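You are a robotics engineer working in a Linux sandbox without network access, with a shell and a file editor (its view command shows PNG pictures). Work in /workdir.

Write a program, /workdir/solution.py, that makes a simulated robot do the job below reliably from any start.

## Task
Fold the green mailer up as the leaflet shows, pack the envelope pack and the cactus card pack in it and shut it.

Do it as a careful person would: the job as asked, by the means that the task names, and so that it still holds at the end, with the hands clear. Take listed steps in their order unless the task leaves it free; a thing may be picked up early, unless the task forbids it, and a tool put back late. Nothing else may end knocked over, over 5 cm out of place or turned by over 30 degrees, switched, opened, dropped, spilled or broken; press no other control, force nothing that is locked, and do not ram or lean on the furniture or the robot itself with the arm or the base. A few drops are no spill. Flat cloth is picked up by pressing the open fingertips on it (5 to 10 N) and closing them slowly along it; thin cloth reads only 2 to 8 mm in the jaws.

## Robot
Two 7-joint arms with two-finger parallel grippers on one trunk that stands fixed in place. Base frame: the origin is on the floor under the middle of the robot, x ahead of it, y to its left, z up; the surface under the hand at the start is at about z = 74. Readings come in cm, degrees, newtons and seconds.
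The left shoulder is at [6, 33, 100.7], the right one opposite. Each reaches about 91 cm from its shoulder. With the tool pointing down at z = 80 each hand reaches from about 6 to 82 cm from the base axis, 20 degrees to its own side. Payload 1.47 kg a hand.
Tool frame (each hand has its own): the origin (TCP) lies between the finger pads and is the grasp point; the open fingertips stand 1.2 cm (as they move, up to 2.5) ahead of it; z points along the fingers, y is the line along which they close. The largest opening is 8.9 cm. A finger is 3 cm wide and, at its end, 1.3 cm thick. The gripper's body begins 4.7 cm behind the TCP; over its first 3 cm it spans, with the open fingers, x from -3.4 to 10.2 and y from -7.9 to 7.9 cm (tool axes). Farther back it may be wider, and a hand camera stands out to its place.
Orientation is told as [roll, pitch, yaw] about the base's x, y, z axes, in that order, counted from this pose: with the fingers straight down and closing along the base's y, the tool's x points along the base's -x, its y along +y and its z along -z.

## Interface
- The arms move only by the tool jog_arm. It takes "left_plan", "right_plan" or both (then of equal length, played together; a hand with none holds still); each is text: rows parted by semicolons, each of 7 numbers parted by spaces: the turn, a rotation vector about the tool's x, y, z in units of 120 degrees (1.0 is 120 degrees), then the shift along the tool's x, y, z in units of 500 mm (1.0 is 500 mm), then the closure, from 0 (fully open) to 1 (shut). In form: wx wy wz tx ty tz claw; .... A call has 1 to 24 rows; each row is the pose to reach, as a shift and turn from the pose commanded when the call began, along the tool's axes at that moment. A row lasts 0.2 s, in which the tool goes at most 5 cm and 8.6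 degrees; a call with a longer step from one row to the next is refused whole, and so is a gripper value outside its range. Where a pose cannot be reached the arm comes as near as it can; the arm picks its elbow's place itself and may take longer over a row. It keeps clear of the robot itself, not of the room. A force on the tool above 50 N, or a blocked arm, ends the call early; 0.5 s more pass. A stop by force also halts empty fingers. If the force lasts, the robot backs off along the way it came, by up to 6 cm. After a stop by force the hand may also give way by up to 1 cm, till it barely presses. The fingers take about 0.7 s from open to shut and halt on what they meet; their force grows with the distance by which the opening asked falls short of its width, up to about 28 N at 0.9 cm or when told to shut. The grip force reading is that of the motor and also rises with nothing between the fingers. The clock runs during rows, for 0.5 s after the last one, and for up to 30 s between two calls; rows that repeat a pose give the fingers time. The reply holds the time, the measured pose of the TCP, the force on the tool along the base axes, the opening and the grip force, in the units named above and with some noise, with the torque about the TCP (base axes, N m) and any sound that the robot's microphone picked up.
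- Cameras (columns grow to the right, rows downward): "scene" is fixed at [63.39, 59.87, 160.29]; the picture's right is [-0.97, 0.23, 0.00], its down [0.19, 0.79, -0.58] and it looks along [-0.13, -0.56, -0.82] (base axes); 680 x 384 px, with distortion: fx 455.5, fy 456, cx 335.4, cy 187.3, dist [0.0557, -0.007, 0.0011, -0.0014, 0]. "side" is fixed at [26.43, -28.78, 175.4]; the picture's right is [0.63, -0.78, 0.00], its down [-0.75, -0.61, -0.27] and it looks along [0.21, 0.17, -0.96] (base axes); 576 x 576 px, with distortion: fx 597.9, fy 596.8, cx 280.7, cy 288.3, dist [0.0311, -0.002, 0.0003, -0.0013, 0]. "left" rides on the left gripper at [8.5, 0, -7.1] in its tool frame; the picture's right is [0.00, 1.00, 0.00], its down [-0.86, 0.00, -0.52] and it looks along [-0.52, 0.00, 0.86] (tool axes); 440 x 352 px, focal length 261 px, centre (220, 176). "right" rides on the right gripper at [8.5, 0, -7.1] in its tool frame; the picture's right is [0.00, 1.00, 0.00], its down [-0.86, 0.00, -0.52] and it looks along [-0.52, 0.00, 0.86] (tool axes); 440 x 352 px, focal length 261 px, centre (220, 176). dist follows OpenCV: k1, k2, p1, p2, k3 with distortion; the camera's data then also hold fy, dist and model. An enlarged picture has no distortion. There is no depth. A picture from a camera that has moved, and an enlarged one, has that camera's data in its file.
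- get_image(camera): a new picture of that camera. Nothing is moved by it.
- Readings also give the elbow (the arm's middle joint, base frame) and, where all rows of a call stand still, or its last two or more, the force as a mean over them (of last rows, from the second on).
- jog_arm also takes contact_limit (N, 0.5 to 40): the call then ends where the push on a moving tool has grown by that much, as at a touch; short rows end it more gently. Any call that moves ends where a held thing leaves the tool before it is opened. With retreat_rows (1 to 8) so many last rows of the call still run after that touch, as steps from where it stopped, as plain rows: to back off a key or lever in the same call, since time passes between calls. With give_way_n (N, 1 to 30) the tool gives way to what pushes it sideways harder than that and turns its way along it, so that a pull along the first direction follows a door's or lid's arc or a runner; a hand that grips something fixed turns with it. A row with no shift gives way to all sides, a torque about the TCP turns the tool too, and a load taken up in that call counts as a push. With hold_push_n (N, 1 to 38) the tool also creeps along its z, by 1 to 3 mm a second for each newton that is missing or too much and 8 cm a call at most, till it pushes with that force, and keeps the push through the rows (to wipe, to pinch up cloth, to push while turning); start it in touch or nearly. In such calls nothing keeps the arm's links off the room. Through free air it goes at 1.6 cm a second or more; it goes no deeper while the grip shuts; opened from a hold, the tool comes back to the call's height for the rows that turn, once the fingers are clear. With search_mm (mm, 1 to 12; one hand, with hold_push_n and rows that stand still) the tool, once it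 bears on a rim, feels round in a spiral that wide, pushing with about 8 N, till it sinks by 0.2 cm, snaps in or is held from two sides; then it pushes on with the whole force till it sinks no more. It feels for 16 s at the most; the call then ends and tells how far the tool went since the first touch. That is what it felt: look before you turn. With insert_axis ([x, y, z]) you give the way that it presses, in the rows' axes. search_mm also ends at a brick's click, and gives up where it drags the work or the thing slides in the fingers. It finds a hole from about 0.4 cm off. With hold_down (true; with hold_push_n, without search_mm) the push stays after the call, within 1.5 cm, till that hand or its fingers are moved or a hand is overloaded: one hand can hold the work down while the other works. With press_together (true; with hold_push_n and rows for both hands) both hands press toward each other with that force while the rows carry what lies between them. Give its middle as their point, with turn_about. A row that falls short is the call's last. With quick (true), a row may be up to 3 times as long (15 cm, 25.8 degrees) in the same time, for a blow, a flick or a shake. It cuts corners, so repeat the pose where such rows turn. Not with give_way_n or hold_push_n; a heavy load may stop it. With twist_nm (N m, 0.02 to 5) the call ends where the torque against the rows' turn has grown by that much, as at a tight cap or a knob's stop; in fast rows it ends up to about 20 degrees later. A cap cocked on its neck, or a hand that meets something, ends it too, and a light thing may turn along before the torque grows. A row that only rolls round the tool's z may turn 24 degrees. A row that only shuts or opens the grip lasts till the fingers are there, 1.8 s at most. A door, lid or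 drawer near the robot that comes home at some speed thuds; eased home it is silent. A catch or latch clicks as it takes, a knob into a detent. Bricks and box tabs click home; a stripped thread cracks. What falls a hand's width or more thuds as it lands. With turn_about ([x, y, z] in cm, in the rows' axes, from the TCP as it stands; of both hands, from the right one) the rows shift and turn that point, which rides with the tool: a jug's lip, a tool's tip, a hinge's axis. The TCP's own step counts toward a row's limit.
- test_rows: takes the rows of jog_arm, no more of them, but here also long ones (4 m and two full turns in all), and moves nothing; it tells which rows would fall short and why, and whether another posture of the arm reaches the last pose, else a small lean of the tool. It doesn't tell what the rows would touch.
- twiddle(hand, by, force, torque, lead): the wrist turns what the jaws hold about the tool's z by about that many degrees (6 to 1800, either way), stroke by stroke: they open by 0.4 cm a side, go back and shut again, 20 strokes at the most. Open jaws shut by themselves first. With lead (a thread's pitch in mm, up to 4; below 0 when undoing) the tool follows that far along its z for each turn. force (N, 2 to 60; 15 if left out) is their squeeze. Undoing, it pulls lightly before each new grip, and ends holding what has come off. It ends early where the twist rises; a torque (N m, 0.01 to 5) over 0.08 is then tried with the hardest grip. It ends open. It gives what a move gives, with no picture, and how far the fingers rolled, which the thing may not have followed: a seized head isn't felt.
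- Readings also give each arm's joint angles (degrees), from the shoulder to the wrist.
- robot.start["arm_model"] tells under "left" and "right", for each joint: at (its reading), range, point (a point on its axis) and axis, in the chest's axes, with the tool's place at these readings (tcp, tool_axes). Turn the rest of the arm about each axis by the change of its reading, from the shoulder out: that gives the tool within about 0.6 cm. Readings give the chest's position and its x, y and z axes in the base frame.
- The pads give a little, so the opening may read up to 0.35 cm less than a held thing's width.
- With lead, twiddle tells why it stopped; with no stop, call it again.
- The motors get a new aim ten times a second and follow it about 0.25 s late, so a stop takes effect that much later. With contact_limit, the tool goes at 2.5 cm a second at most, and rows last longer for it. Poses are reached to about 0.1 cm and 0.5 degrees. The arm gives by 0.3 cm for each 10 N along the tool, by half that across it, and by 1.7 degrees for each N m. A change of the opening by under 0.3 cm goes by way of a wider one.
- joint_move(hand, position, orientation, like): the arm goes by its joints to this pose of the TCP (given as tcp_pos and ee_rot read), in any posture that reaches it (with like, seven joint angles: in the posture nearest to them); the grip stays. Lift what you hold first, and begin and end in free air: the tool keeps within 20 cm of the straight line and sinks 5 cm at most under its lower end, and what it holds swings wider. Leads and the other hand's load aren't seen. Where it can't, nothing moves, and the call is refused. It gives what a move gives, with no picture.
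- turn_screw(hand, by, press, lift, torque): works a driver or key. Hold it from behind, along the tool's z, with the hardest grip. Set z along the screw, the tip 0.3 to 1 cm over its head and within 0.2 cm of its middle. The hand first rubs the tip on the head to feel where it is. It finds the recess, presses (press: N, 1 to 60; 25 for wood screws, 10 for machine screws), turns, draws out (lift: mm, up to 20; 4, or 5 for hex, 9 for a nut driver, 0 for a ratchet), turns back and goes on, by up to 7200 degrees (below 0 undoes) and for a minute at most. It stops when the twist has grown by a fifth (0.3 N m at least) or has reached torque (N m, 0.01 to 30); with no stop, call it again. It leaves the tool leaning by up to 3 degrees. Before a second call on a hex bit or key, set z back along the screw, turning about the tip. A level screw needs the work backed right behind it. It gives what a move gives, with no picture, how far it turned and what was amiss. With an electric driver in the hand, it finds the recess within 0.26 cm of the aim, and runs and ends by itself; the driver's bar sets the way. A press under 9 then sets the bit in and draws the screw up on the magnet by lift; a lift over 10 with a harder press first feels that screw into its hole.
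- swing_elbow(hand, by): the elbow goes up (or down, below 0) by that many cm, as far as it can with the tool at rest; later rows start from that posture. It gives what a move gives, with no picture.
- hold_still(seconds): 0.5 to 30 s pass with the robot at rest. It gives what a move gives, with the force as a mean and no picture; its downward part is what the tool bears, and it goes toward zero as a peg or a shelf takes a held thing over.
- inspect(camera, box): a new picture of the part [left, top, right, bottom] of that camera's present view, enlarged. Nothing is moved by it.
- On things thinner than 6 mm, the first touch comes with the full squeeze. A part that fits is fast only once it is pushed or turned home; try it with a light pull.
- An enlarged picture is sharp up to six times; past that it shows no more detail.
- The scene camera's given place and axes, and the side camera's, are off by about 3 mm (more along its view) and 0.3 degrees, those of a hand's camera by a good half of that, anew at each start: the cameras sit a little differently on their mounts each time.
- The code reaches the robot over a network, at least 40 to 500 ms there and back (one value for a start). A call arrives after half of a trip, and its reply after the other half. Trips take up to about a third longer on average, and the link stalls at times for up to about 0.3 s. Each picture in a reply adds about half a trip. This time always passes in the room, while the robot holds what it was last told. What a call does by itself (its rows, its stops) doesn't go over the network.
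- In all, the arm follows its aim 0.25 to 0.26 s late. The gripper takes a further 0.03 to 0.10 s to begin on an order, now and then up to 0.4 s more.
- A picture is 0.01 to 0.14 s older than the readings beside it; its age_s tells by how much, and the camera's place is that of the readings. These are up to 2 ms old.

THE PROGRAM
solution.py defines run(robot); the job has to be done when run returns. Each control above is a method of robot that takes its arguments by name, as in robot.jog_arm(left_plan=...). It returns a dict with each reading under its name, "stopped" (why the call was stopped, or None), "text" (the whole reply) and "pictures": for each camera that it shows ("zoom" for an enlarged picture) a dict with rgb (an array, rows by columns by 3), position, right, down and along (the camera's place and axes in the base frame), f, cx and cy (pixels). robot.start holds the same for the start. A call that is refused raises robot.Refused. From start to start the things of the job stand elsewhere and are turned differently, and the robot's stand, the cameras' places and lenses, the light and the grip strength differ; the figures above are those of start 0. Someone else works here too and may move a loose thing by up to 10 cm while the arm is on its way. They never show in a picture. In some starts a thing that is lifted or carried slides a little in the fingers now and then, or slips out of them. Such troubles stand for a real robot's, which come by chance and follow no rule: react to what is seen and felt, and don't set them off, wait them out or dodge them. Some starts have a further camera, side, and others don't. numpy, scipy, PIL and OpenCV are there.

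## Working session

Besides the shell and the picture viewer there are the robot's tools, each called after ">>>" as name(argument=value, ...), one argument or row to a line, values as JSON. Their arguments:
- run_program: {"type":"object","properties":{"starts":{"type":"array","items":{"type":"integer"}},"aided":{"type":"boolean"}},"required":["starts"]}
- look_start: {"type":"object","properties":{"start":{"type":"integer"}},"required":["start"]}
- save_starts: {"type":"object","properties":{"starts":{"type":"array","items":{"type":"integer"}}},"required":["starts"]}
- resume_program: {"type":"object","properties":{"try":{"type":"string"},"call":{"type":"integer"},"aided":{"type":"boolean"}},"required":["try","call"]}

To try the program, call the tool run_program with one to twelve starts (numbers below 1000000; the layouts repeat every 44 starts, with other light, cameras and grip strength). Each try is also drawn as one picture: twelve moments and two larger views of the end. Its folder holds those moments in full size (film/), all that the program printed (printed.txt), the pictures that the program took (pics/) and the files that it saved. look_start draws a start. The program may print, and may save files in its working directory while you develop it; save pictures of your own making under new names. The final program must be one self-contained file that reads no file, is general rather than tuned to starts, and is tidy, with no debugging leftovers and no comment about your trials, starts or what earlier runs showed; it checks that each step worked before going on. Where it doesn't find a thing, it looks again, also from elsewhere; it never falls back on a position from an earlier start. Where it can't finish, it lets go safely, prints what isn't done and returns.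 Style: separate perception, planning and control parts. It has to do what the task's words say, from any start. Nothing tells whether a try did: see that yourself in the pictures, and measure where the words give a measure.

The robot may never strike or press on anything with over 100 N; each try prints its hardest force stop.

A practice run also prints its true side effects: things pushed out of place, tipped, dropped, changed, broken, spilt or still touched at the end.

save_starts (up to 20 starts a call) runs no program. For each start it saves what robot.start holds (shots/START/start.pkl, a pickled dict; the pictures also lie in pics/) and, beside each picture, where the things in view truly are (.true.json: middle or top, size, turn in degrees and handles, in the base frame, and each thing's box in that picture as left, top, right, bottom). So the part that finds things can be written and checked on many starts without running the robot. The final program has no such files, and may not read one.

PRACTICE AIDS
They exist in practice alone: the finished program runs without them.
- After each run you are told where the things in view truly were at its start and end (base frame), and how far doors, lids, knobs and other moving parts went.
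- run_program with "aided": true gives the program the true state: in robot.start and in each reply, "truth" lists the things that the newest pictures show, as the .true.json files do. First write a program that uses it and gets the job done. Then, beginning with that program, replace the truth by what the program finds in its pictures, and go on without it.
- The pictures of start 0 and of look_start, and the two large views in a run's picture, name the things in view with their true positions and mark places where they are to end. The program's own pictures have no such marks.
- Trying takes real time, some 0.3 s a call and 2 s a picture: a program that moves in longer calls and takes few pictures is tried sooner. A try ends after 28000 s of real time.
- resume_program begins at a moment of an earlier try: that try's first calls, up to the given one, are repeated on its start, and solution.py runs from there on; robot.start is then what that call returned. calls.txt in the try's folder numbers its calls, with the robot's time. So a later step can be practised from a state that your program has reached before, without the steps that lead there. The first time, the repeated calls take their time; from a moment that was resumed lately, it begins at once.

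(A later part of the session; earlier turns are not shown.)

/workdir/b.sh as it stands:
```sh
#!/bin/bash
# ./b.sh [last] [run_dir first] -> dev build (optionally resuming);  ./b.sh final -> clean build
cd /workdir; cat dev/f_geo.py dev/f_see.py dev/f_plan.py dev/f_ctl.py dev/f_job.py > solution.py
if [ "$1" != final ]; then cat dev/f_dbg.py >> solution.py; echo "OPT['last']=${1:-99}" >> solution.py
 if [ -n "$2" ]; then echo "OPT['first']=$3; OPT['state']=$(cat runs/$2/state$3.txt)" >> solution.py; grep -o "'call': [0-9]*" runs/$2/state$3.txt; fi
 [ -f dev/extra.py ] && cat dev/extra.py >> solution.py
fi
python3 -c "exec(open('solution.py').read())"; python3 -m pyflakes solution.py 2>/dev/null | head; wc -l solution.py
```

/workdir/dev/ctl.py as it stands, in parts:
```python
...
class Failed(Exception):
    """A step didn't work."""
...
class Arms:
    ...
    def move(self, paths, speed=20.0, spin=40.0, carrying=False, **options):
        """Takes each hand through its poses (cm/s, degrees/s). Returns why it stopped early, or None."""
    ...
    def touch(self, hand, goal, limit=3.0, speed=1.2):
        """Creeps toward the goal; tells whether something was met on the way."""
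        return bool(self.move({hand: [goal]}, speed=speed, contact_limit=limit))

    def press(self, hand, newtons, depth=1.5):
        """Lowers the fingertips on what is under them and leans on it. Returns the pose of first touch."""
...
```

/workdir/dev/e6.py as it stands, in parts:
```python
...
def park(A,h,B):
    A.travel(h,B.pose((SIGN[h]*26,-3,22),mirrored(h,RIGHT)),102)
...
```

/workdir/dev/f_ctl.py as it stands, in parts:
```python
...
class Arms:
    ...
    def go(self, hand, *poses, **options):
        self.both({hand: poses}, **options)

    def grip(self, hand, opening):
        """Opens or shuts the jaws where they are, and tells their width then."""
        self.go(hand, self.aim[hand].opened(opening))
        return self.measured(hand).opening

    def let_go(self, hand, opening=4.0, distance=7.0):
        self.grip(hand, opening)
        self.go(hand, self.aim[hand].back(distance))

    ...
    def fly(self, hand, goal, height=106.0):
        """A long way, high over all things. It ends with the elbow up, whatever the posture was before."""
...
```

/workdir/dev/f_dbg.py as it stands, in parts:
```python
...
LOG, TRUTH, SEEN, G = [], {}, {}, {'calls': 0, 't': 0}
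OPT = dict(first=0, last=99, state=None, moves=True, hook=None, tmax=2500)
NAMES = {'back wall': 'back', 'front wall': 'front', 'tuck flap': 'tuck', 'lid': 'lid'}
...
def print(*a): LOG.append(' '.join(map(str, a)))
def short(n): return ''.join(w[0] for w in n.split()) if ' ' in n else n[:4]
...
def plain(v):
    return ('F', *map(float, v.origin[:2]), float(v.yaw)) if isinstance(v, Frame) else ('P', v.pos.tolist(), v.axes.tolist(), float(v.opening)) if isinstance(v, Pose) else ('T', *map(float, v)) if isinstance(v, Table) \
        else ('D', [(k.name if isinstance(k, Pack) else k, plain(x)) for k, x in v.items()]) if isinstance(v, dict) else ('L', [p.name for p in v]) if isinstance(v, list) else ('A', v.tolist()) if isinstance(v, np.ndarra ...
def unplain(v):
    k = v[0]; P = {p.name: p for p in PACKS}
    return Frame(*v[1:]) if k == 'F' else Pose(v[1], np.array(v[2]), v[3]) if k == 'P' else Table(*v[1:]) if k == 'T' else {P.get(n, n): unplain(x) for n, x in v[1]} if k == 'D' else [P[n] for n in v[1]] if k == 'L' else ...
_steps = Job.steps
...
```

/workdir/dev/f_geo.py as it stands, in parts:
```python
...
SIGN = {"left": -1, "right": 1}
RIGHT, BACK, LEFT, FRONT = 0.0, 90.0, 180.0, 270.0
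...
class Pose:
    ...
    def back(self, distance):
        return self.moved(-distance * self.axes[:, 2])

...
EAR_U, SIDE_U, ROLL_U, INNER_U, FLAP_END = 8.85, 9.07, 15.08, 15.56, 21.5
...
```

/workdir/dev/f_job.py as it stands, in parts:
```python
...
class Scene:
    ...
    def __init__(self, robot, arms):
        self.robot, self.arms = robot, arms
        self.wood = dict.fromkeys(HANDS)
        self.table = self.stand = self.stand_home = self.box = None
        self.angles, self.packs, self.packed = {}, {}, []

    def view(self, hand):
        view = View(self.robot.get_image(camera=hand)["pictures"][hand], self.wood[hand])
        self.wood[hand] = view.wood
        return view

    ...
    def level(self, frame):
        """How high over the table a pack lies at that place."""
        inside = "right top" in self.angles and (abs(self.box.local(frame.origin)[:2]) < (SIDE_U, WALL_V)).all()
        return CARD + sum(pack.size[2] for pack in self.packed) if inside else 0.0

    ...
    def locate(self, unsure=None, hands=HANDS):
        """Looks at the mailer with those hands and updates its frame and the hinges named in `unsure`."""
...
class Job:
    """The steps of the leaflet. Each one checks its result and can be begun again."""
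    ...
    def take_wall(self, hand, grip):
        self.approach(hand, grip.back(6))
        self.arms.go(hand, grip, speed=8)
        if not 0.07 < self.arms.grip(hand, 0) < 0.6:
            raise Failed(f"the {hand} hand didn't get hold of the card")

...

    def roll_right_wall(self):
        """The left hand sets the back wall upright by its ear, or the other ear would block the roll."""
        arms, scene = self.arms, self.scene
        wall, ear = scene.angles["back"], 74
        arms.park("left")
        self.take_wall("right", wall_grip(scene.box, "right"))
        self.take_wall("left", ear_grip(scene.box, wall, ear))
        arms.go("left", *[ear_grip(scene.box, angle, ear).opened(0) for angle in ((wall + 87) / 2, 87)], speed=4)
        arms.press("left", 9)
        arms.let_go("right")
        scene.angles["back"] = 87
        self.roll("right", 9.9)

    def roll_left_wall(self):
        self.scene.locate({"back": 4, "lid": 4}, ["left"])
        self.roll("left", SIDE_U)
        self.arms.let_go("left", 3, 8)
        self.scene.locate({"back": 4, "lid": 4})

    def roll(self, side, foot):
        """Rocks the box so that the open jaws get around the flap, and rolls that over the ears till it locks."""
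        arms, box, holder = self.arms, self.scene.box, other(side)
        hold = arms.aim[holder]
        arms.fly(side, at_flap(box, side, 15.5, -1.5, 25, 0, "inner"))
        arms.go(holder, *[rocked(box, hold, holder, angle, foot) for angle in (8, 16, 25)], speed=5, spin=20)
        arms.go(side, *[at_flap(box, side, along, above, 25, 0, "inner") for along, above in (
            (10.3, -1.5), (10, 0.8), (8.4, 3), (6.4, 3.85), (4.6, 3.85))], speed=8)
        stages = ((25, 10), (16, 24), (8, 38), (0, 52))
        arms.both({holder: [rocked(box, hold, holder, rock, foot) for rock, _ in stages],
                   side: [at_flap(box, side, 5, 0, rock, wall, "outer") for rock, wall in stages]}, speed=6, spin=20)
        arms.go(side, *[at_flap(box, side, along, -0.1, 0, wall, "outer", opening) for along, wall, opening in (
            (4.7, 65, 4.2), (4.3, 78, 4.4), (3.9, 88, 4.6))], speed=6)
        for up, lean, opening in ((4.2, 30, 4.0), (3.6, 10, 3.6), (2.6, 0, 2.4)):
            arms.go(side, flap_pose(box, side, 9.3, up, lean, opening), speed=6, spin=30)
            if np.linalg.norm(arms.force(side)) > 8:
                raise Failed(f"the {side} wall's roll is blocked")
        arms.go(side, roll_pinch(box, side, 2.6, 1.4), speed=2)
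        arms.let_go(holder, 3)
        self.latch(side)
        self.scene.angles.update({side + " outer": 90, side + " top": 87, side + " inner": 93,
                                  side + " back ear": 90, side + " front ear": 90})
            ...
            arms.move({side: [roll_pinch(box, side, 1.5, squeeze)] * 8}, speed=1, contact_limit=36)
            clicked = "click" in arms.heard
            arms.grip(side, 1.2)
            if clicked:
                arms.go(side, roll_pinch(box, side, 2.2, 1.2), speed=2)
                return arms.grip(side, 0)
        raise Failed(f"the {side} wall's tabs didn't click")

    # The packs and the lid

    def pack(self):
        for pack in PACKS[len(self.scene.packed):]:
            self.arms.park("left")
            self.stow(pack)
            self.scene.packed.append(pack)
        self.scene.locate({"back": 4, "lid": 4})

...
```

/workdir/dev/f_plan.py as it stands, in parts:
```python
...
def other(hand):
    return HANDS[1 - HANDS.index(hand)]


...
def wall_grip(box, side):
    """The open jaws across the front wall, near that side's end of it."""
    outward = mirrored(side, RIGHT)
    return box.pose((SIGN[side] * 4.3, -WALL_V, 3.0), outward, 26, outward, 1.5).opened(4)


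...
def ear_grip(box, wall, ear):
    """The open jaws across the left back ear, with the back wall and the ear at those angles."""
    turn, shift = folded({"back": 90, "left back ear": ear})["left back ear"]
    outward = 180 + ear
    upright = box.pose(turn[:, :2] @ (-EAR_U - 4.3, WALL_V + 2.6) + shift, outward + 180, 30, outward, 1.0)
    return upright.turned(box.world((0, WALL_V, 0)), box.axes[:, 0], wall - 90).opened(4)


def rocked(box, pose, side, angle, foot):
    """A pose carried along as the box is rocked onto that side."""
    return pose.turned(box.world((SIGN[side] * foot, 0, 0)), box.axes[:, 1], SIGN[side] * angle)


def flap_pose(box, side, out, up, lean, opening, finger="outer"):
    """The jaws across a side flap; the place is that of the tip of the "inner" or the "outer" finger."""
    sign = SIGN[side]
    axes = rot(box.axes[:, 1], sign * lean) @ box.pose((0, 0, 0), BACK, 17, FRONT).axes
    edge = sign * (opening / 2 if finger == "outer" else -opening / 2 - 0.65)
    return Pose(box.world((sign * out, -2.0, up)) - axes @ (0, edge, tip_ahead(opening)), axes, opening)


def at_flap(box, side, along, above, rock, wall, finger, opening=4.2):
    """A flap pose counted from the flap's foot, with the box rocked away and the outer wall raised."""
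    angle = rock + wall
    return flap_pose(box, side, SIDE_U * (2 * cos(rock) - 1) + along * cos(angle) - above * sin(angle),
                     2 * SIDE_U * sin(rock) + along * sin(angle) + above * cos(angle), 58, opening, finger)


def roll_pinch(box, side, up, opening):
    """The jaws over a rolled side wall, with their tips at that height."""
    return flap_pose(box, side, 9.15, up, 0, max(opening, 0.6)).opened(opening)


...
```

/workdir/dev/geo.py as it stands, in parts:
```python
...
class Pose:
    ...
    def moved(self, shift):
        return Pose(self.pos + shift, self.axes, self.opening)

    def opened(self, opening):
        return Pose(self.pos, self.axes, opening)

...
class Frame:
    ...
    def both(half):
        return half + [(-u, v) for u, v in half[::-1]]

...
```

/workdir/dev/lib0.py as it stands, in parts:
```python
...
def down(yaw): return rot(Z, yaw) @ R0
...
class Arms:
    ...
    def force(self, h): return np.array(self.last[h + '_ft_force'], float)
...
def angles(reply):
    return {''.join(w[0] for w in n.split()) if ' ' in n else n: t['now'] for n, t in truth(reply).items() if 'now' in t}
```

>>> resume_program(
  try="048_start8",
  call=223,
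  aided=true,
)

```text
start 8: the program ran to its end; ended at 637 s after 125 calls; force stops 0; side effects: none; picture: runs/055_start8/film.png
truly, at the start (base frame, cm): green mailer middle [62.2, 20.2, 74.1], turned -79.0 degrees; envelope pack middle [70.1, -18.9, 74.8], turned -143.0 degrees; green mailer inside top [62.6, 20.3, 74.2], turned -79.0 degrees; cactus card pack middle [57.6, -24.2, 74.9], turned -114.0 degrees; green mailer front wall middle [53.5, 18.6, 74.1], turned to 0.0 degrees (shut 90.0, open 0.0); green mailer left front ear middle [51.5, 29.8, 74.1], turned to -0.0 degrees (shut 90.0, open 0.0); tea towel middle [60.5, -54.8, 74.1]; green mailer right front ear middle [55.8, 7.4, 74.1], turned to -0.0 degrees (shut 90.0, open 0.0); green mailer left outer wall middle [59.9, 32.1, 74.1], turned to -0.0 degrees (shut 90.0, open 0.0); green mailer left wall top middle [59.3, 35.3, 74.1], turned to 0.0 degrees (shut 90.0, open 0.0); green mailer left inner wall middle [58.7, 38.4, 74.1], turned to 0.0 degrees (shut 90.0, open 0.0); green mailer right outer wall middle [64.4, 8.3, 74.1], turned to -0.0 degrees (shut 90.0, open 0.0); green mailer right wall top middle [65.0, 5.1, 74.1], turned to 0.0 degrees (shut 90.0, open 0.0); green mailer back wall middle [70.9, 21.9, 74.1], turned to -0.0 degrees (shut 90.0, open 0.0); green mailer left back ear middle [68.6, 33.1, 74.1], turned to 0.0 degrees (shut 90.0, open 0.0); green mailer right inner wall middle [65.6, 2.0, 74.1], turned to 0.0 degrees (shut 90.0, open 0.0)
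truly, at the end (base frame, cm): green mailer middle [40.9, 2.9, 79.7], turned -98.0 degrees; envelope pack middle [59.1, -26.5, 74.8], turned -90.0 degrees; green mailer inside top [41.1, 2.8, 79.4], turned -98.0 degrees; cactus card pack middle [46.1, -26.7, 74.9], turned -90.0 degrees; green mailer left inner wall middle [45.0, 20.8, 80.2], turned to 0.7 degrees (shut 90.0, open 0.0); green mailer left wall top middle [44.0, 17.8, 80.0], turned to 0.8 degrees (shut 90.0, open 0.0); green mailer left front ear middle [44.3, 12.0, 84.3], turned to 75.4 degrees (shut 90.0, open 0.0); green mailer left outer wall middle [43.1, 14.7, 79.9], turned to 9.7 degrees (shut 90.0, open 0.0); green mailer right wall top middle [43.9, -10.5, 81.0], turned to 31.0 degrees (shut 90.0, open 0.0); green mailer right front ear middle [41.8, -6.6, 84.2], turned to 80.6 degrees (shut 90.0, open 0.0); green mailer right outer wall middle [41.7, -8.3, 80.4], turned to 51.7 degrees (shut 90.0, open 0.0); green mailer right inner wall middle [45.6, -8.0, 81.4], turned to 74.2 degrees (shut 90.0, open 0.0); green mailer left back ear middle [46.4, 11.8, 76.8], turned to 73.5 degrees (shut 90.0, open 0.0); green mailer front wall middle [42.1, 2.7, 86.6], turned to 81.0 degrees (shut 90.0, open 0.0); green mailer right back ear middle [43.8, -6.9, 76.9], turned to 79.4 degrees (shut 90.0, open 0.0); tea towel middle [60.5, -54.8, 74.1]
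truly, parts that move: green mailer front wall turns from 90 (shut) to 0 (open) degrees: 0 at the start, 0 to 0 on the way, 0 at the end; green mailer left front ear turns from 90 (shut) to 0 (open) degrees: -0 at the start, -0 to -0 on the way, 0 at the end; green mailer right front ear turns from 90 (shut) to 0 (open) degrees: -0 at the start, -0 to -0 on the way, 0 at the end; green mailer left outer wall turns from 90 (shut) to 0 (open) degrees: -0 at the start, -0 to -0 on the way, 0 at the end; green mailer left wall top turns from 90 (shut) to 0 (open) degrees: 0 at the start, 0 to 0 on the way, 0 at the end; green mailer left inner wall turns from 90 (shut) to 0 (open) degrees: 0 at the start, 0 to 0 on the way, 0 at the end; green mailer right outer wall turns from 90 (shut) to 0 (open) degrees: -0 at the start, -0 to -0 on the way, 0 at the end; green mailer right wall top turns from 90 (shut) to 0 (open) degrees: 0 at the start, 0 to 0 on the way, -0 at the end
Not done from rolling the right wall on: the mailer doesn't look as it should
```

```bash
cd /workdir; cut -c1-210 runs/055_start8/log.txt | grep -v "fit call" | head -70; ls runs/055_start8/film
```

```text
#### 7 rolling the right wall call 224 t=0
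225 404s roll_righ:1392 L(-35.3,-16.3,30.8)w8.9 GM(50.3,2.7,74.1|-90) EP(59.1,-26.5,74.8|-90) CCP(46.1,-26.7,74.9|-90) rfe=78 rbe=74 lid=-7 fw=90 lfe=76 
227 406s approach:1135 R(7.3,-5.7,31.0)w8.8 bw=64 
228 408s approach:1135 R(6.8,-5.7,8.5)w4.0 lbe=74 
  * confirm call 229 [438.2   6.1] err(0.15,0.25|-0.2)
230 410s take_wall:1360 R(4.1,-5.7,3.3)w4.0 
231 411s take_wall:1361 R(4.1,-5.8,3.2)w0.2 
  * confirm call 235 [368.8   7.5] err(0.05,0.25|-0.2)
236 417s take_wall:1360 L(-10.3,3.2,4.1)w4.0 
237 418s take_wall:1361 L(-10.2,3.0,4.0)w0.2 
238 420s roll_righ:1395 L(-10.2,1.9,3.1)w0.2F(2,-2,2) bw=83 
239 421s roll_righ:1396 L(-10.2,1.8,3.0)w0.2 lfe=73 
244 427s roll_righ:1397 L(-10.3,1.8,2.8)w0.2F(-1,-1,7) R(3.8,-6.5,3.2)w4.0 GM(50.9,2.7,74.1|-88) lbe=71 
245 428s roll_righ:1397 L(-10.3,1.8,2.8)w0.2F(-0,-2,7) R(7.0,-6.6,9.4)w4.0 lfe=70 
249 438s roll:1412 L(-10.8,1.9,2.2)w0.2 GM(51.4,3.1,77.7|-85/23) fw=83 low=23 
250 441s roll:1413 R(10.9,-4.5,10.7)w4.2 rfe=84 rbe=84 row=64 lbe=68 
251 443s roll:1416 L(-10.4,1.5,2.6)w0.2F(-1,1,3) R(10.9,-2.6,5.8)w4.2 GM(50.8,2.7,74.4|-89/2) rfe=90 rbe=90 riw=3 rwt=5 row=90 bw=88 lbe=72 low=9 
252 444s roll:1418 L(-9.9,1.6,2.7)w0.2F(-2,1,4) R(8.6,-1.7,5.9)w4.7F(3,-0,1) GM(50.4,3.3,74.1|-92) rfe=93 rbe=101 riw=11 rwt=42 lfe=74 lbe=76 
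253 446s roll:1421 L(-9.9,1.6,2.7)w0.2F(-1,1,4) R(7.9,-1.7,5.4)w3.9 rfe=97 rbe=91 riw=29 rwt=66 
254 447s roll:1421 L(-10.1,1.5,2.7)w0.2F(-1,0,4) R(7.8,-1.7,3.9)w3.6 rfe=89 fw=80 riw=76 rwt=55 
255 448s roll:1421 L(-10.1,1.6,2.7)w0.2F(-1,0,3) R(8.1,-2.1,2.8)w2.5F(-2,-1,3) riw=106 rwt=50 
256 450s roll:1424 L(-10.0,1.6,2.7)w0.2F(1,-1,3) R(8.5,-2.0,2.7)w1.6 riw=116 
257 451s roll:1425 L(-10.0,2.0,2.4)w3.0 GM(50.2,3.0,74.1|-89) 
258 452s roll:1425 L(-10.8,-1.0,8.7)w3.0 rwt=52 
259 454s latch:1434 R(8.7,-1.6,3.9)w1.2g1 GM(50.0,3.0,75.0|-90/9) 
260 454s latch:1435 R(8.9,-1.7,3.9)w0.6g19 riw=125 rwt=55 
261 459s latch:1436 R(8.9,-1.9,2.0)w0.6g8F(0,-1,12) GM(50.5,3.2,74.1|-91) fw=83 
262 460s latch:1438 R(8.6,-1.9,2.0)w1.2g1 riw=120 
263 462s latch:1434 R(8.5,-1.5,4.0)w1.2g1 GM(50.1,2.9,75.3|-91/10) 
264 463s latch:1435 R(8.9,-1.4,4.1)w0.7g20 riw=124 
265 468s latch:1436 R(8.9,-2.0,2.2)w0.7g20F(1,-4,12) GM(50.5,3.2,74.1|-90) 
266 470s latch:1438 R(8.8,-1.9,2.2)w1.0g1 
267 471s latch:1434 R(8.7,-1.6,4.1)w1.0g1 GM(50.0,3.0,75.3|-91/11) 
268 472s latch:1435 R(8.9,-1.7,4.1)w0.7g13 
269 477s latch:1436 R(8.9,-2.0,2.0)w0.7g12F(0,-3,12) GM(50.6,3.2,74.1|-90) 
270 478s latch:1438 R(8.6,-2.1,2.0)w1.2g0 riw=120 rwt=52 
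271 480s latch:1434 R(8.5,-1.8,4.1)w1.2g1 GM(50.2,2.9,75.4|-90/11) 
272 481s latch:1435 R(8.8,-1.6,4.0)w0.7g20 riw=125 rwt=55 
273 486s latch:1436 R(8.8,-2.1,2.1)w0.7g19F(0,-3,10) GM(50.6,3.2,74.1|-90) 
274 487s latch:1438 R(8.5,-2.1,2.0)w1.3g1 riw=120 rwt=52 
275 489s latch:1434 R(8.5,-1.7,4.0)w1.3g1 GM(50.2,2.9,75.3|-90/10) 
276 490s latch:1435 R(8.9,-1.6,4.0)w0.6g20 riw=125 rwt=55 
277 495s latch:1436 R(8.9,-2.0,2.0)w0.6g20F(0,-3,12) GM(50.6,3.2,74.2|-90) 
278 497s latch:1438 R(8.8,-2.0,2.0)w1.0g0 
279 498s latch:1434 R(8.6,-1.7,4.0)w1.0g1 GM(50.1,3.0,75.3|-90/10) 
280 499s latch:1435 R(8.8,-1.7,3.9)w0.7g12 
281 504s latch:1436 R(8.8,-2.2,2.2)w0.7g12F(1,-5,13) GM(50.6,3.2,74.1|-90) 
282 505s latch:1438 R(8.5,-2.2,2.1)w1.2g1 riw=120 rwt=52 
!!!! latch:1442 < roll:1426 < roll_right_wall:1399 Failed("the right wall's tabs didn't click")
283 506s hands_off:1127 L(-11.1,-1.2,8.8)w5.0 
284 508s hands_off:1128 L(-12.4,-4.5,16.1)w5.0 bw=83 
285 509s hands_off:1127 R(7.7,-2.2,2.2)w3.2 GM(50.4,2.1,74.1|-88) riw=106 rwt=45 
286 511s hands_off:1128 R(7.1,-0.5,9.1)w3.2 GM(46.4,1.2,77.9|-89/28) riw=101 rwt=42 
290 517s hands_off:1131 R(7.9,6.4,29.5)w3.2 GM(40.9,2.9,79.7|-98/75) rfe=81 rbe=79 riw=74 rwt=31 row=52 bw=79 
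#### 7 rolling the right wall call 304 t=544
  * confirm call 309 [153.   83.5] err(-3.53,0.47|0.2)
310 559s take_wall:1360 R(4.4,-9.4,3.1)w3.9 
311 560s take_wall:1361 R(4.6,-9.3,3.1)w0.0 
!!!! take_wall:1362 < roll_right_wall:1393 Failed("the right hand didn't get hold of the card")
312 561s hands_off:1127 R(4.5,-9.3,3.0)w2.0 
313 562s hands_off:1128 R(7.9,-9.5,10.1)w2.0 
Not done from rolling the right wall on: the mailer doesn't look as it should
00_0s.png
01_27s.png
02_49s.png
03_87s.png
04_113s.png
05_142s.png
06_177s.png
07_236s.png
08_313s.png
09_433s.png
10_541s.png
11_637s.png
```

```bash
cd /workdir; python3 - <<'E'
j=open('/workdir/dev/f_job.py').read()
a=j.index('    def roll_right_wall(self):'); b=j.index('    # The packs and the lid')
j=j[:a]+'''    def roll_right_wall(self):
        """The left hand sets the back wall upright by its ear, or the other ear would block the roll."""
        arms, scene = self.arms, self.scene
        if "right" in scene.locked:
            return
        wall, ear = scene.angles["back"], 74
        arms.park("left")
        self.take_wall("right", wall_grip(scene.box, "right"))
        self.take_wall("left", ear_grip(scene.box, wall, ear))
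        arms.go("left", *[ear_grip(scene.box, angle, ear).opened(0) for angle in ((wall + 87) / 2, 87)], speed=4)
        arms.press("left", 9)
        arms.let_go("right")
        scene.angles["back"] = 87
        self.roll("right", 9.9)

    def roll_left_wall(self):
        arms, scene = self.arms, self.scene
        if "left" not in scene.locked:
            if arms.aim["right"].opening > 0:
                arms.park("left")
                self.take_wall("right", roll_pinch(scene.box, "right", 2.2, 2.6))
            scene.locate({"back": 4, "lid": 4}, ["left"])
            self.roll("left", SIDE_U)
            arms.let_go("left", 3, 8)
        scene.locate({"back": 4, "lid": 4})

    def roll(self, side, foot):
        """Rolls a flap over the ears till it locks, while the other hand holds the box."""
        arms, scene = self.arms, self.scene
        if scene.angles.get(side + " outer", 0) < 30:
            self.lift_flap(side, foot)
        else:
            below = at_flap(scene.box, side, 5, -0.5, 0, 35, "outer")
            arms.fly(side, below.back(9))
            arms.go(side, below, speed=8)
        scene.angles.update({side + " outer": 50, side + " top": 40, side + " inner": 50})
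        try:
            self.curl(side)
            arms.let_go(other(side), 3)
            self.latch(side)
        except Failed:
            arms.move({side: [*roll_way(scene.box, side)[::-1], at_flap(scene.box, side, 11, -1, 0, 45, "outer")]}, speed=6)
            raise
        scene.locked.append(side)
        scene.angles.update({side + " outer": 90, side + " top": 87, side + " inner": 93,
                             side + " back ear": 90, side + " front ear": 90})

    def lift_flap(self, side, foot):
        """Rocks the box so that the open jaws get under the flat flap, and raises that as the box comes down."""
        arms, box, holder = self.arms, self.scene.box, other(side)
        hold = arms.aim[holder]
        arms.fly(side, at_flap(box, side, 15.5, -1.5, 25, 0, "inner"))
        arms.go(holder, *[rocked(box, hold, holder, angle, foot) for angle in (8, 16, 25)], speed=5, spin=20)
        arms.go(side, *[at_flap(box, side, along, above, 25, 0, "inner") for along, above in (
            (10.3, -1.5), (10, 0.8), (8.4, 3), (6.4, 3.85), (4.6, 3.85))], speed=8)
        stages = ((25, 10), (16, 24), (8, 38), (0, 52))
        arms.both({holder: [rocked(box, hold, holder, rock, foot) for rock, _ in stages],
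                   side: [at_flap(box, side, 5, 0, rock, wall, "outer") for rock, wall in stages]}, speed=6, spin=20)

    def curl(self, side):
        """Turns the flap into the box. On the way a finger presses on its top, so that both creases there bend."""
        arms, box = self.arms, self.scene.box
        way = roll_way(box, side)
        arms.go(side, *way[:4], speed=6)
        arms.touch(side, way[3].moved(-Z * 2.4), limit=6, speed=1.5)
        for pose in way[4:]:
            arms.go(side, pose, speed=6, spin=30)
            if np.linalg.norm(arms.force(side)) > 8:
                raise Failed(f"the {side} wall's roll is blocked")
        arms.go(side, roll_pinch(box, side, 2.6, 1.4), speed=2)

    def latch(self, side):
        """Strokes down the rolled wall with the jaws shut harder each time, till its tabs click into the base."""
        arms, box = self.arms, self.scene.box
        for squeeze in (0.25, 0.25, 0.15, 0.0):
            arms.go(side, roll_pinch(box, side, 4.0, 1.2), speed=3)
            arms.grip(side, squeeze)
            arms.move({side: [roll_pinch(box, side, 1.9, squeeze)] * 8}, speed=1, contact_limit=36)
            clicked = "click" in arms.heard
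            arms.grip(side, 1.2)
            if clicked:
                arms.go(side, roll_pinch(box, side, 2.2, 1.2), speed=2)
                return arms.grip(side, 0)
        raise Failed(f"the {side} wall's tabs didn't click")

'''+j[b:]
j=j.replace('self.angles, self.packs, self.packed = {}, {}, []','self.angles, self.locked, self.packs, self.packed = {}, [], {}, []')
j=j.replace('inside = "right top" in self.angles and (abs','inside = self.locked and (abs')
j=j.replace('if not 0.07 < self.arms.grip(hand, 0) < 0.6:','if not 0.07 < self.arms.grip(hand, 0) < 1.0:')
open('/workdir/dev/f_job.py','w').write(j)
p=open('/workdir/dev/f_plan.py').read()
p=p.replace('''def roll_pinch(''','''def roll_way(box, side):
    """The jaws' way with a raised flap between them: up to the ears, and around them into the box."""
    return ([at_flap(box, side, along, -0.1, 0, wall, "outer", opening)
             for along, wall, opening in ((5, 52, 4.2), (4.7, 65, 4.2), (4.7, 78, 3.6))]
            + [flap_pose(box, side, 9.3, *rest) for rest in ((5.0, 52, 2.8), (3.9, 30, 3.0), (3.6, 10, 3.0), (2.6, 0, 2.4))])


def roll_pinch(''')
open('/workdir/dev/f_plan.py','w').write(p)
d=open('/workdir/dev/f_dbg.py').read()
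d=d.replace("('L', [p.name for p in v])","('L', [getattr(p, 'name', p) for p in v])").replace("[P[n] for n in v[1]]","[P.get(n, n) for n in v[1]]")
open('/workdir/dev/f_dbg.py','w').write(d)
E
sed -i 's/for rest in ((5.0, 52, 2.8)/for stage in ((5.0, 52, 2.8)/; s/flap_pose(box, side, 9.3, \*rest)/flap_pose(box, side, 9.3, *stage)/' dev/f_plan.py; ./b.sh 8 048_start8 7; grep -h "\* confirm" runs/04[678]*/log.txt | sed 's/[][]/ /g' | awk '{printf "%.3f %s %s %s\n",$6/($5+1),$5,$6,$7}' | sort -rn | head -12
```

```text
'call': 223
1696 solution.py
0.072 248.4 18. err(0.10,-0.08|0.2)
0.043 265.6 11.4 err(0.07,-0.10|0.3)
0.041 257.3 10.7 err(-0.39,-0.01|0.1)
0.039 252.5 9.9 err(-0.46,0.05|0.1)
0.038 263.6 10.1 err(-0.26,-0.35|-0.9)
0.032 278.1 8.8 err(-0.40,-0.01|0.1)
0.030 448.5 13.3 err(-0.32,-0.03|0.5)
0.020 454.1 9.1 err(0.40,-0.10|0.3)
0.015 452.4 6.6 err(0.46,-0.07|0.5)
0.015 435.8 6.4 err(0.15,0.05|-0.2)
0.013 379.5 5. err(0.42,0.06|0.6)
0.011 437.8 4.8 err(-0.06,-0.02|-0.2)
```

>>> resume_program(
  try="048_start8",
  call=223,
  aided=true,
)

```text
start 8: the program ran to its end; ended at 652 s after 143 calls; force stops 0; side effects: none; picture: runs/056_start8/film.png
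truly, at the start (base frame, cm): green mailer middle [62.2, 20.2, 74.1], turned -79.0 degrees; envelope pack middle [70.1, -18.9, 74.8], turned -143.0 degrees; green mailer inside top [62.6, 20.3, 74.2], turned -79.0 degrees; cactus card pack middle [57.6, -24.2, 74.9], turned -114.0 degrees; green mailer front wall middle [53.5, 18.6, 74.1], turned to 0.0 degrees (shut 90.0, open 0.0); green mailer left front ear middle [51.5, 29.8, 74.1], turned to -0.0 degrees (shut 90.0, open 0.0); tea towel middle [60.5, -54.8, 74.1]; green mailer right front ear middle [55.8, 7.4, 74.1], turned to -0.0 degrees (shut 90.0, open 0.0); green mailer left outer wall middle [59.9, 32.1, 74.1], turned to -0.0 degrees (shut 90.0, open 0.0); green mailer left wall top middle [59.3, 35.3, 74.1], turned to 0.0 degrees (shut 90.0, open 0.0); green mailer left inner wall middle [58.7, 38.4, 74.1], turned to 0.0 degrees (shut 90.0, open 0.0); green mailer right outer wall middle [64.4, 8.3, 74.1], turned to -0.0 degrees (shut 90.0, open 0.0); green mailer right wall top middle [65.0, 5.1, 74.1], turned to 0.0 degrees (shut 90.0, open 0.0); green mailer back wall middle [70.9, 21.9, 74.1], turned to -0.0 degrees (shut 90.0, open 0.0); green mailer left back ear middle [68.6, 33.1, 74.1], turned to 0.0 degrees (shut 90.0, open 0.0); green mailer right inner wall middle [65.6, 2.0, 74.1], turned to 0.0 degrees (shut 90.0, open 0.0)
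truly, at the end (base frame, cm): green mailer middle [53.2, -1.0, 74.1], turned -109.0 degrees; envelope pack middle [59.1, -26.5, 74.8], turned -90.0 degrees; green mailer inside top [53.6, -1.1, 74.2], turned -109.0 degrees; cactus card pack middle [46.1, -26.7, 74.9], turned -90.0 degrees; green mailer right wall top middle [49.1, -13.1, 79.0], turned to 32.4 degrees (shut 90.0, open 0.0); green mailer right lid wing middle [57.9, -13.6, 85.7], turned to 0.6 degrees (shut 90.0, open 0.0); green mailer right inner wall middle [50.0, -10.6, 80.4], turned to 74.4 degrees (shut 90.0, open 0.0); green mailer right outer wall middle [49.7, -11.4, 76.5], turned to 51.3 degrees (shut 90.0, open 0.0); green mailer right front ear middle [47.2, -8.4, 76.9], turned to 87.5 degrees (shut 90.0, open 0.0); green mailer right back ear middle [53.9, -10.8, 77.3], turned to 83.7 degrees (shut 90.0, open 0.0); green mailer left front ear middle [53.1, 9.1, 76.9], turned to 75.6 degrees (shut 90.0, open 0.0); green mailer left inner wall middle [59.1, 16.5, 74.9], turned to -0.0 degrees (shut 90.0, open 0.0); tea towel middle [60.5, -54.8, 74.1]
truly, parts that move: green mailer front wall turns from 90 (shut) to 0 (open) degrees: 0 at the start, 0 to 0 on the way, 0 at the end; green mailer left front ear turns from 90 (shut) to 0 (open) degrees: -0 at the start, -0 to -0 on the way, -0 at the end; green mailer right front ear turns from 90 (shut) to 0 (open) degrees: -0 at the start, -0 to -0 on the way, -0 at the end; green mailer left outer wall turns from 90 (shut) to 0 (open) degrees: -0 at the start, -0 to -0 on the way, -0 at the end; green mailer left wall top turns from 90 (shut) to 0 (open) degrees: 0 at the start, 0 to 0 on the way, 0 at the end; green mailer left inner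 wall turns from 90 (shut) to 0 (open) degrees: 0 at the start, 0 to 0 on the way, 0 at the end; green mailer right outer wall turns from 90 (shut) to 0 (open) degrees: -0 at the start, -0 to -0 on the way, -0 at the end; green mailer right wall top turns from 90 (shut) to 0 (open) degrees: 0 at the start, 0 to 0 on the way, 0 at the end
Not done from rolling the right wall on: the right hand didn't get hold of the card
```

```bash
cd /workdir; cut -c1-210 runs/056_start8/log.txt | tail -n +10 | head -70
```

```text
237 418s take_wall:1368 L(-10.1,3.0,4.2)w0.2 
238 419s roll_righ:1404 L(-10.1,2.1,3.1)w0.2F(2,-1,-0) R(4.0,-5.8,3.2)w0.2F(-2,1,0) bw=83 
239 420s roll_righ:1405 L(-10.2,1.9,2.9)w0.2 lfe=74 
243 425s roll_righ:1406 L(-10.1,1.8,2.8)w0.2F(1,-2,6) R(3.9,-6.2,3.2)w4.0 
244 427s roll_righ:1406 L(-10.1,1.7,2.8)w0.2F(0,-1,6) R(7.0,-6.3,9.5)w4.0 GM(50.8,2.7,74.1|-89) 
248 436s lift_flap:1447 L(-10.5,1.9,2.2)w0.2F(1,1,4) GM(50.8,3.6,77.8|-88/24) fw=84 lbe=72 low=24 
249 439s lift_flap:1448 R(12.6,-1.1,10.8)w4.2 GM(50.1,4.1,77.9|-93/25) rbe=83 row=43 bw=86 lbe=77 
250 441s lift_flap:1451 L(-9.8,1.6,2.6)w0.2F(-1,-1,3) R(11.4,-0.3,5.8)w4.2 GM(49.9,3.4,74.3|-95/1) rfe=88 rbe=89 row=85 low=10 
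251 443s curl:1458 L(-9.5,1.5,2.6)w0.2F(-2,0,4) R(9.5,-0.3,6.0)w2.8F(3,-2,2) rbe=93 riw=11 rwt=24 row=91 lbe=81 
252 444s curl:1459 R(9.4,-0.1,5.6)w2.9F(2,0,3) GM(49.8,3.9,74.1|-97) rfe=93 riw=5 rwt=54 
253 446s curl:1461 R(8.9,-0.2,5.3)w3.2F(1,0,12) rfe=96 rbe=108 riw=46 rwt=67 
254 451s roll:1436 R(16.7,-2.1,8.6)w4.2 GM(50.6,3.2,74.1|-91) rfe=80 fw=81 riw=53 rwt=34 row=49 lbe=75 
!!!! curl:1463 < roll:1432 < roll_right_wall:1408 Failed("the right wall's roll is blocked")
255 452s hands_off:1134 L(-10.0,1.7,2.7)w2.2 bw=80 
256 454s hands_off:1135 L(-11.0,-1.9,9.7)w2.2 rbe=79 
257 455s hands_off:1134 R(16.9,-2.2,8.8)w6.2 
258 457s hands_off:1135 R(23.6,-4.6,12.9)w6.2 
  * fit call 270 v2 s2 err(-0.31,-0.02|-0.7) q0.006 back 77/80 lid -4/-8 ro 49/49 rt 30/34 ri 52/53 
#### 7 rolling the right wall call 270 t=473
274 486s approach:1142 R(6.8,-6.3,8.4)w4.0 row=46 
  * confirm call 275 [345.3  14. ] err(-0.31,-0.02|-0.7)
276 488s take_wall:1367 R(4.2,-6.2,3.1)w4.0 riw=59 
277 489s take_wall:1368 R(4.2,-5.9,3.1)w0.2 rfe=87 rbe=75 fw=90 row=43 low=6 
  * confirm call 281 [359.5   1.9] err(-0.01,0.08|0.3)
282 495s take_wall:1367 L(-10.2,2.3,3.6)w4.0 
283 496s take_wall:1368 L(-10.0,2.5,3.6)w0.2 
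284 497s roll_righ:1404 L(-10.0,2.0,3.1)w0.2 rbe=84 
285 498s roll_righ:1405 L(-10.0,1.9,3.0)w0.2 
290 505s roll_righ:1406 L(-10.0,1.8,2.8)w0.2F(-0,-3,9) R(4.3,-6.0,3.2)w4.0 
291 506s roll_righ:1406 L(-10.1,1.7,2.8)w0.2F(0,-3,8) R(7.4,-5.9,9.5)w4.0 riw=53 bw=88 
295 514s roll:1429 L(-10.2,1.7,2.8)w0.2F(-0,-1,7) R(12.0,-2.8,4.2)w4.2 riw=71 rwt=45 row=51 lbe=72 
296 516s curl:1458 L(-10.1,2.1,2.8)w0.2F(-1,1,6) R(8.4,-2.7,6.1)w2.8F(3,-2,0) rfe=90 rbe=90 riw=54 rwt=35 row=90 
297 517s curl:1459 R(8.6,-2.5,5.7)w2.7 
298 518s curl:1461 R(8.1,-2.6,4.6)w2.9 riw=75 rwt=49 
299 520s curl:1461 R(7.6,-2.5,3.9)w2.9 riw=85 rwt=54 
300 521s curl:1461 R(8.1,-2.3,2.5)w2.5 riw=97 rwt=59 
301 522s curl:1464 R(8.4,-2.4,2.5)w1.3F(2,-1,1) riw=108 
302 523s roll:1433 L(-9.8,2.0,2.8)w3.0 lfe=76 lbe=74 
303 524s roll:1433 L(-10.9,-1.0,8.8)w3.0 
304 526s latch:1470 R(8.6,-2.0,3.9)w1.2g1 GM(50.3,3.3,74.9|-92/7) riw=112 
305 526s latch:1471 R(8.9,-2.0,3.9)w0.7g9 riw=119 
306 531s latch:1472 R(8.9,-2.3,2.6)w0.7g10F(0,-2,13) GM(50.8,3.4,74.1|-92) 
307 532s latch:1474 R(8.6,-2.4,2.6)w1.2g0 riw=116 rwt=56 
308 534s latch:1470 R(8.5,-2.0,3.9)w1.2g1 GM(50.4,3.1,74.9|-92/7) 
309 535s latch:1471 R(8.8,-2.0,4.0)w0.7g6 riw=122 
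310 539s latch:1472 R(8.9,-2.3,2.2)w0.7g9F(0,-3,12) GM(50.8,3.4,74.1|-92) rwt=59 
311 541s latch:1474 R(8.6,-2.3,2.2)w1.2g0 riw=117 rwt=55 
312 542s latch:1470 R(8.6,-1.9,3.8)w1.2g1 GM(50.4,3.2,75.1|-92/9) 
313 544s latch:1471 R(8.9,-1.9,3.8)w0.7g20 riw=123 
314 548s latch:1472 R(8.8,-2.4,2.3)w0.7g20F(-0,-3,9) GM(50.7,3.4,74.1|-91) 
315 550s latch:1474 R(8.6,-2.3,2.3)w1.2g0 riw=118 
316 552s latch:1470 R(8.5,-2.0,3.9)w1.2g1 GM(50.4,3.1,75.1|-92/9) 
317 553s latch:1471 R(8.8,-2.0,3.9)w0.7g20 riw=124 
318 557s latch:1472 R(9.0,-2.3,2.4)w0.7g20F(1,-4,11) GM(50.8,3.4,74.1|-92) 
319 559s latch:1474 R(8.7,-2.4,2.4)w1.3g0 riw=118 
320 563s roll:1436 R(17.8,-2.8,8.7)w4.2 GM(50.2,4.7,74.1|-89) rfe=86 rbe=78 riw=74 rwt=33 row=51 
!!!! latch:1478 < roll:1434 < roll_right_wall:1408 Failed("the right wall's tabs didn't click")
321 564s hands_off:1134 L(-9.6,-0.5,9.1)w5.0 
322 566s hands_off:1135 L(-10.9,-4.0,16.2)w5.0 
323 567s hands_off:1134 R(18.0,-2.9,8.9)w6.2 
324 568s hands_off:1135 R(24.4,-5.5,12.9)w6.2 
326 572s hands_off:1138 L(-33.6,-15.6,29.9)w5.0 bw=78 
  * fit call 336 v2 s2 err(0.15,0.02|-0.5) q0.003 back 78/78 lid -8/-8 ro 50/51 rt 42/33 ri 72/74 
#### 7 rolling the right wall call 336 t=583
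  * confirm call 341 [344.9   2.5] err(0.15,0.02|-0.5)
342 597s take_wall:1367 R(2.6,-3.8,4.5)w4.8F(-3,2,15) GM(49.0,3.3,74.1|-88) rfe=89 rbe=149 riw=84 rwt=26 row=82 bw=92 low=-0 
343 602s take_wall:1368 R(2.2,-5.0,3.6)w3.4F(-2,-0,9) GM(49.8,2.4,74.2|-93/1) rbe=144 
!!!! take_wall:1369 < roll_right_wall:1402 Failed("the right hand didn't get hold of the card")
344 608s hands_off:1134 R(2.5,-6.5,4.0)w5.8F(0,0,3) GM(51.5,2.2,74.1|-97) rbe=142 rwt=29 low=4 
345 610s hands_off:1135 R(6.2,-6.6,10.5)w5.4 GM(52.1,1.7,74.1|-100) rbe=84 riw=74 rwt=32 row=51 bw=81 
```

```bash
cd /workdir; for r in 048_start8 048_start6 048_start10 047_start7 047_start0 047_start1 048_start16 046_start2; do echo "== $r"; awk '/#### 3/,/#### 8/' runs/$r/log.txt | python3 -c "
import sys,re
o=''
for l in sys.stdin:
    if l.startswith('####'): o+=' |'+l.split()[1]
    t=re.match(r'\d+ (\d+)s',l)
    for k,v in re.findall(r' (fw|bw)=(-?\d+)',l): o+=' %s%s%s'%(k[0],v,'@'+t.group(1) if t else '')
print(o)"; done; sed -n '/def hand_boxes/,/^def /p' dev/clear.py | head -30
```

```text
== 048_start8
 |3 f13@160 b10@160 f82@165 f22@169 b-0@169 f30@170 b3@173 b8@176 b12@178 b96@184 b100@186 b140@188 b79@211 |4 f139@247 f153@249 f156@274 f93@276 |5 f90@306 b76@306 |6 b71@340 b66@388 |7 b85@430 f86@446 f81@456 b73@507
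== 048_start6
 |3 f6@116 b16@116 f66@121 b30@121 f14@124 b10@124 f23@125 b17@129 b22@132 b27@134 b94@140 b140@144 b79@167 |4 f30@201 f140@203 f154@205 f157@231 f94@233 |5 f90@265 b76@269 |6 b72@300 b65@345 |7 b87@392 f86@409 |8
== 048_start10
 |3 f12@150 b10@150 f81@155 f22@158 b-0@158 f29@160 b3@163 b6@164 b13@167 b96@172 b139@176 b78@199 |4 f34@231 f140@234 f155@236 f94@264 |5 f90@291 b76@291 |6 b70@325 b66@367 |7 b86@411 f86@427 |8
== 047_start7
 |3 f4@186 b17@186 f78@190 b11@190 f18@194 b2@194 f28@195 b6@199 b10@202 b13@204 b93@210 b100@212 b141@215 b80@237 |4 f31@269 f138@272 f152@274 f92@302 |5 b77@328 |6 b70@364 b64@411 |7 b87@457 f87@473 b84@479 f84@485 |8
== 047_start0
 |3 f7@257 b14@257 f67@262 b30@262 f14@265 b10@265 f24@267 b16@271 b21@272 b25@274 b95@280 b138@284 b78@307 |4 f32@342 f140@345 f155@347 f158@373 f94@375 |5 f90@402 b75@406 |6 b68@439 b61@488 |7 b86@534 f86@552 |8
== 047_start1
 |3 f6@909 b15@909 f67@914 b30@914 f15@918 b11@918 f24@919 b16@923 b20@925 b23@927 b28@930 b95@934 b138@939 b78@962 |4 f30@998 f140@1001 f154@1003 f157@1029 f94@1031 |5 f90@1057 b75@1057 |6 b70@1097 b68@1099 b65@1146 |7 b87@1196 f87@1214 |8
== 048_start16
 |3 b10@3637 f12@3637 f81@3642 b13@3645 f6@3645 b0@3647 f22@3647 b5@3650 b9@3651 b12@3653 b15@3654 b21@3656 b92@3661 b82@3664 b128@3666 b70@3689 |4 f32@3721 f140@3724 f155@3726 f158@3752 f95@3754 |5 b67@3782 f90@3782 |6 b61@3818 |7 b86@3909 f86@3924 |8
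== 046_start2
 |3 f13@401 b9@401 f82@406 f22@410 b-0@410 f30@411 b4@415 b7@418 b12@421 b95@427 b102@429 b140@432 b79@454 |4 f34@486 f140@489 f154@492 f157@517 f94@520 |5 f90@548 b76@548 |6 b71@585 b66@632 |7 b86@677 f86@696 |8
def hand_boxes(opening):
    a,h=tip_ahead(opening),opening/2
    B={}
    for s,n in ((1,'+'),(-1,'-')):
        for name,x,y0,y1,z0,z1 in (('pad',1.5,h,h+.65,a-.9,a),('finger',1.5,h,h+1.25,a-4,a-.9),('joint',1.5,h+.2,h+2,a-5.2,a-4),
                              ('link',1.5,h+.6,h+3.3,a-6.6,a-5.2),('knuckle',.7,5,8.3,-8.6,-4.3)):
            B[name+n]=((-x,min(s*y0,s*y1),z0),(x,max(s*y0,s*y1),z1))
    B['body']=((-3.4,-5,-12),(3.4,5,-4.7))
    B['camera']=((7,-2.3,-10.1),(10.3,2.3,-6.2))
    B['stalk']=((3.4,-1,-12),(7,1,-9))
    B['backbox']=((-5.7,-1.8,-12),(-3.4,1.8,-7.9))
    B['wrist']=((-4.5,-4.5,-28),(4.5,4.5,-12))
    return B
def poly_points(P,step=.3):
```

```bash
cd /workdir; python3 - <<'E'
p=open('/workdir/dev/f_plan.py').read()
a=p.index('def roll_way('); b=p.index('def roll_pinch(')
p=p[:a]+'''def roll_way(box, side):
    """The jaws' way with a raised flap between them: up to the ears, and around them into the box."""
    return ([at_flap(box, side, along, -0.1, 0, wall, "outer", opening)
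             for along, wall, opening in ((5, 52, 4.2), (4.7, 65, 4.2), (4.3, 78, 4.4), (3.9, 88, 4.6))]
            + [flap_pose(box, side, 9.3, *stage) for stage in ((4.2, 30, 4.0), (3.6, 10, 3.6), (2.6, 0, 2.4))])


'''+p[b:]
open('/workdir/dev/f_plan.py','w').write(p)
j=open('/workdir/dev/f_job.py').read()
j=j.replace('''        arms.touch(side, way[3].moved(-Z * 2.4), limit=6, speed=1.5)
''','')
open('/workdir/dev/f_job.py','w').write(j)
E
cat > dev/extra.py <<'E'
OPT['tmax']=900
def hook(job):
    arms,scene=job.arms,job.scene
    def all_(side):
        T={NAMES[n]:t['now'] for n,t in TRUTH.items() if n in NAMES}
        return ' '.join('%s=%.0f'%(short(n),T.get(n,-99)) for n in ('front','back',side+' outer',side+' top',side+' inner',side+' front ear',side+' back ear'))
    def latch(side):
        box=scene.box
        def P(up,op,lean=35,v=2.6): return box.pose((SIGN[side]*9.15-SIGN[side]*.32,v,up),BACK,lean,FRONT,op)
        print('== start',all_(side))
        arms.go(side,roll_pinch(box,side,3.4,1.3),speed=3); arms.go(side,P(3.4,1.3),speed=4,spin=20); arms.grip(side,.9)
        scene.view(side); job.arms.robot.inspect(camera='scene',box=[300,130,520,280])
        for up in (3.0,2.7,2.4,2.1,1.8,1.5,1.2,.9):
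            arms.move({side:[P(up,.9)]*4},speed=1.2); F=arms.force(side)
            print('==',up,F,all_(side),'click' in arms.heard)
            if 'click' in arms.heard or F[2]>26: break
        clicked='click' in arms.heard
        job.arms.robot.inspect(camera='scene',box=[300,130,520,280])
        if not clicked:
            arms.grip(side,.25); print('== squeezed',arms.force(side),all_(side),'click' in arms.heard); clicked='click' in arms.heard
        arms.grip(side,1.2); arms.go(side,P(3.4,1.2),roll_pinch(box,side,2.2,1.2),speed=4,spin=20)
        print('== after',all_(side))
        if clicked: return arms.grip(side,0)
        Job.latch(job,side)
    job.latch=latch
    job.roll_right_wall(); job.roll_left_wall()
OPT['hook']=hook
E
./b.sh 6 048_start8 7
```

```text
'call': 223
1721 solution.py
```

>>> resume_program(
  try="048_start8",
  call=223,
  aided=true,
)

```text
start 8: the program ran to its end; ended at 616 s after 134 calls; force stops 0; side effects: none; picture: runs/057_start8/film.png
truly, at the start (base frame, cm): green mailer middle [62.2, 20.2, 74.1], turned -79.0 degrees; envelope pack middle [70.1, -18.9, 74.8], turned -143.0 degrees; green mailer inside top [62.6, 20.3, 74.2], turned -79.0 degrees; cactus card pack middle [57.6, -24.2, 74.9], turned -114.0 degrees; green mailer front wall middle [53.5, 18.6, 74.1], turned to 0.0 degrees (shut 90.0, open 0.0); green mailer left front ear middle [51.5, 29.8, 74.1], turned to -0.0 degrees (shut 90.0, open 0.0); tea towel middle [60.5, -54.8, 74.1]; green mailer right front ear middle [55.8, 7.4, 74.1], turned to -0.0 degrees (shut 90.0, open 0.0); green mailer left outer wall middle [59.9, 32.1, 74.1], turned to -0.0 degrees (shut 90.0, open 0.0); green mailer left wall top middle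 [59.3, 35.3, 74.1], turned to 0.0 degrees (shut 90.0, open 0.0); green mailer left inner wall middle [58.7, 38.4, 74.1], turned to 0.0 degrees (shut 90.0, open 0.0); green mailer right outer wall middle [64.4, 8.3, 74.1], turned to -0.0 degrees (shut 90.0, open 0.0); green mailer right wall top middle [65.0, 5.1, 74.1], turned to 0.0 degrees (shut 90.0, open 0.0); green mailer back wall middle [70.9, 21.9, 74.1], turned to -0.0 degrees (shut 90.0, open 0.0); green mailer left back ear middle [68.6, 33.1, 74.1], turned to 0.0 degrees (shut 90.0, open 0.0); green mailer right inner wall middle [65.6, 2.0, 74.1], turned to 0.0 degrees (shut 90.0, open 0.0)
truly, at the end (base frame, cm): green mailer middle [53.1, 13.3, 74.1], turned -105.0 degrees; envelope pack middle [59.1, -26.5, 74.8], turned -90.0 degrees; green mailer inside top [53.5, 13.2, 74.2], turned -105.0 degrees; cactus card pack middle [46.1, -26.7, 74.9], turned -90.0 degrees; green mailer left front ear middle [52.3, 23.8, 77.0], turned to 64.1 degrees (shut 90.0, open 0.0); green mailer front wall middle [47.4, 14.8, 77.1], turned to 88.8 degrees (shut 90.0, open 0.0); green mailer left inner wall middle [58.0, 31.1, 74.9], turned to -0.3 degrees (shut 90.0, open 0.0); green mailer left wall top middle [57.2, 28.0, 74.6], turned to -0.4 degrees (shut 90.0, open 0.0); green mailer left lid wing middle [64.9, 20.9, 85.5], turned to 0.4 degrees (shut 90.0, open 0.0); green mailer left outer wall middle [56.3, 24.9, 74.4], turned to 4.8 degrees (shut 90.0, open 0.0); green mailer left back ear middle [59.6, 21.4, 77.4], turned to 73.4 degrees (shut 90.0, open 0.0); green mailer tuck flap middle [65.0, 10.0, 93.1], turned to -0.7 degrees (shut 90.0, open 0.0); green mailer lid middle [62.1, 10.8, 85.3], turned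 to -8.3 degrees (shut 90.0, open 0.0)
truly, parts that move: green mailer front wall turns from 90 (shut) to 0 (open) degrees: 0 at the start, 0 to 0 on the way, 0 at the end; green mailer left front ear turns from 90 (shut) to 0 (open) degrees: -0 at the start, -0 to -0 on the way, -0 at the end; green mailer right front ear turns from 90 (shut) to 0 (open) degrees: -0 at the start, -0 to -0 on the way, -0 at the end; green mailer left outer wall turns from 90 (shut) to 0 (open) degrees: -0 at the start, -0 to -0 on the way, -0 at the end; green mailer left wall top turns from 90 (shut) to 0 (open) degrees: 0 at the start, 0 to 0 on the way, 0 at the end; green mailer left inner wall turns from 90 (shut) to 0 (open) degrees: 0 at the start, 0 to 0 on the way, 0 at the end; green mailer right outer wall turns from 90 (shut) to 0 (open) degrees: -0 at the start, -0 to -0 on the way, -0 at the end; green mailer right wall top turns from 90 (shut) to 0 (open) degrees: 0 at the start, 0 to 0 on the way, 0 at the end
Not done from end on: the right hand didn't get hold of the card
```

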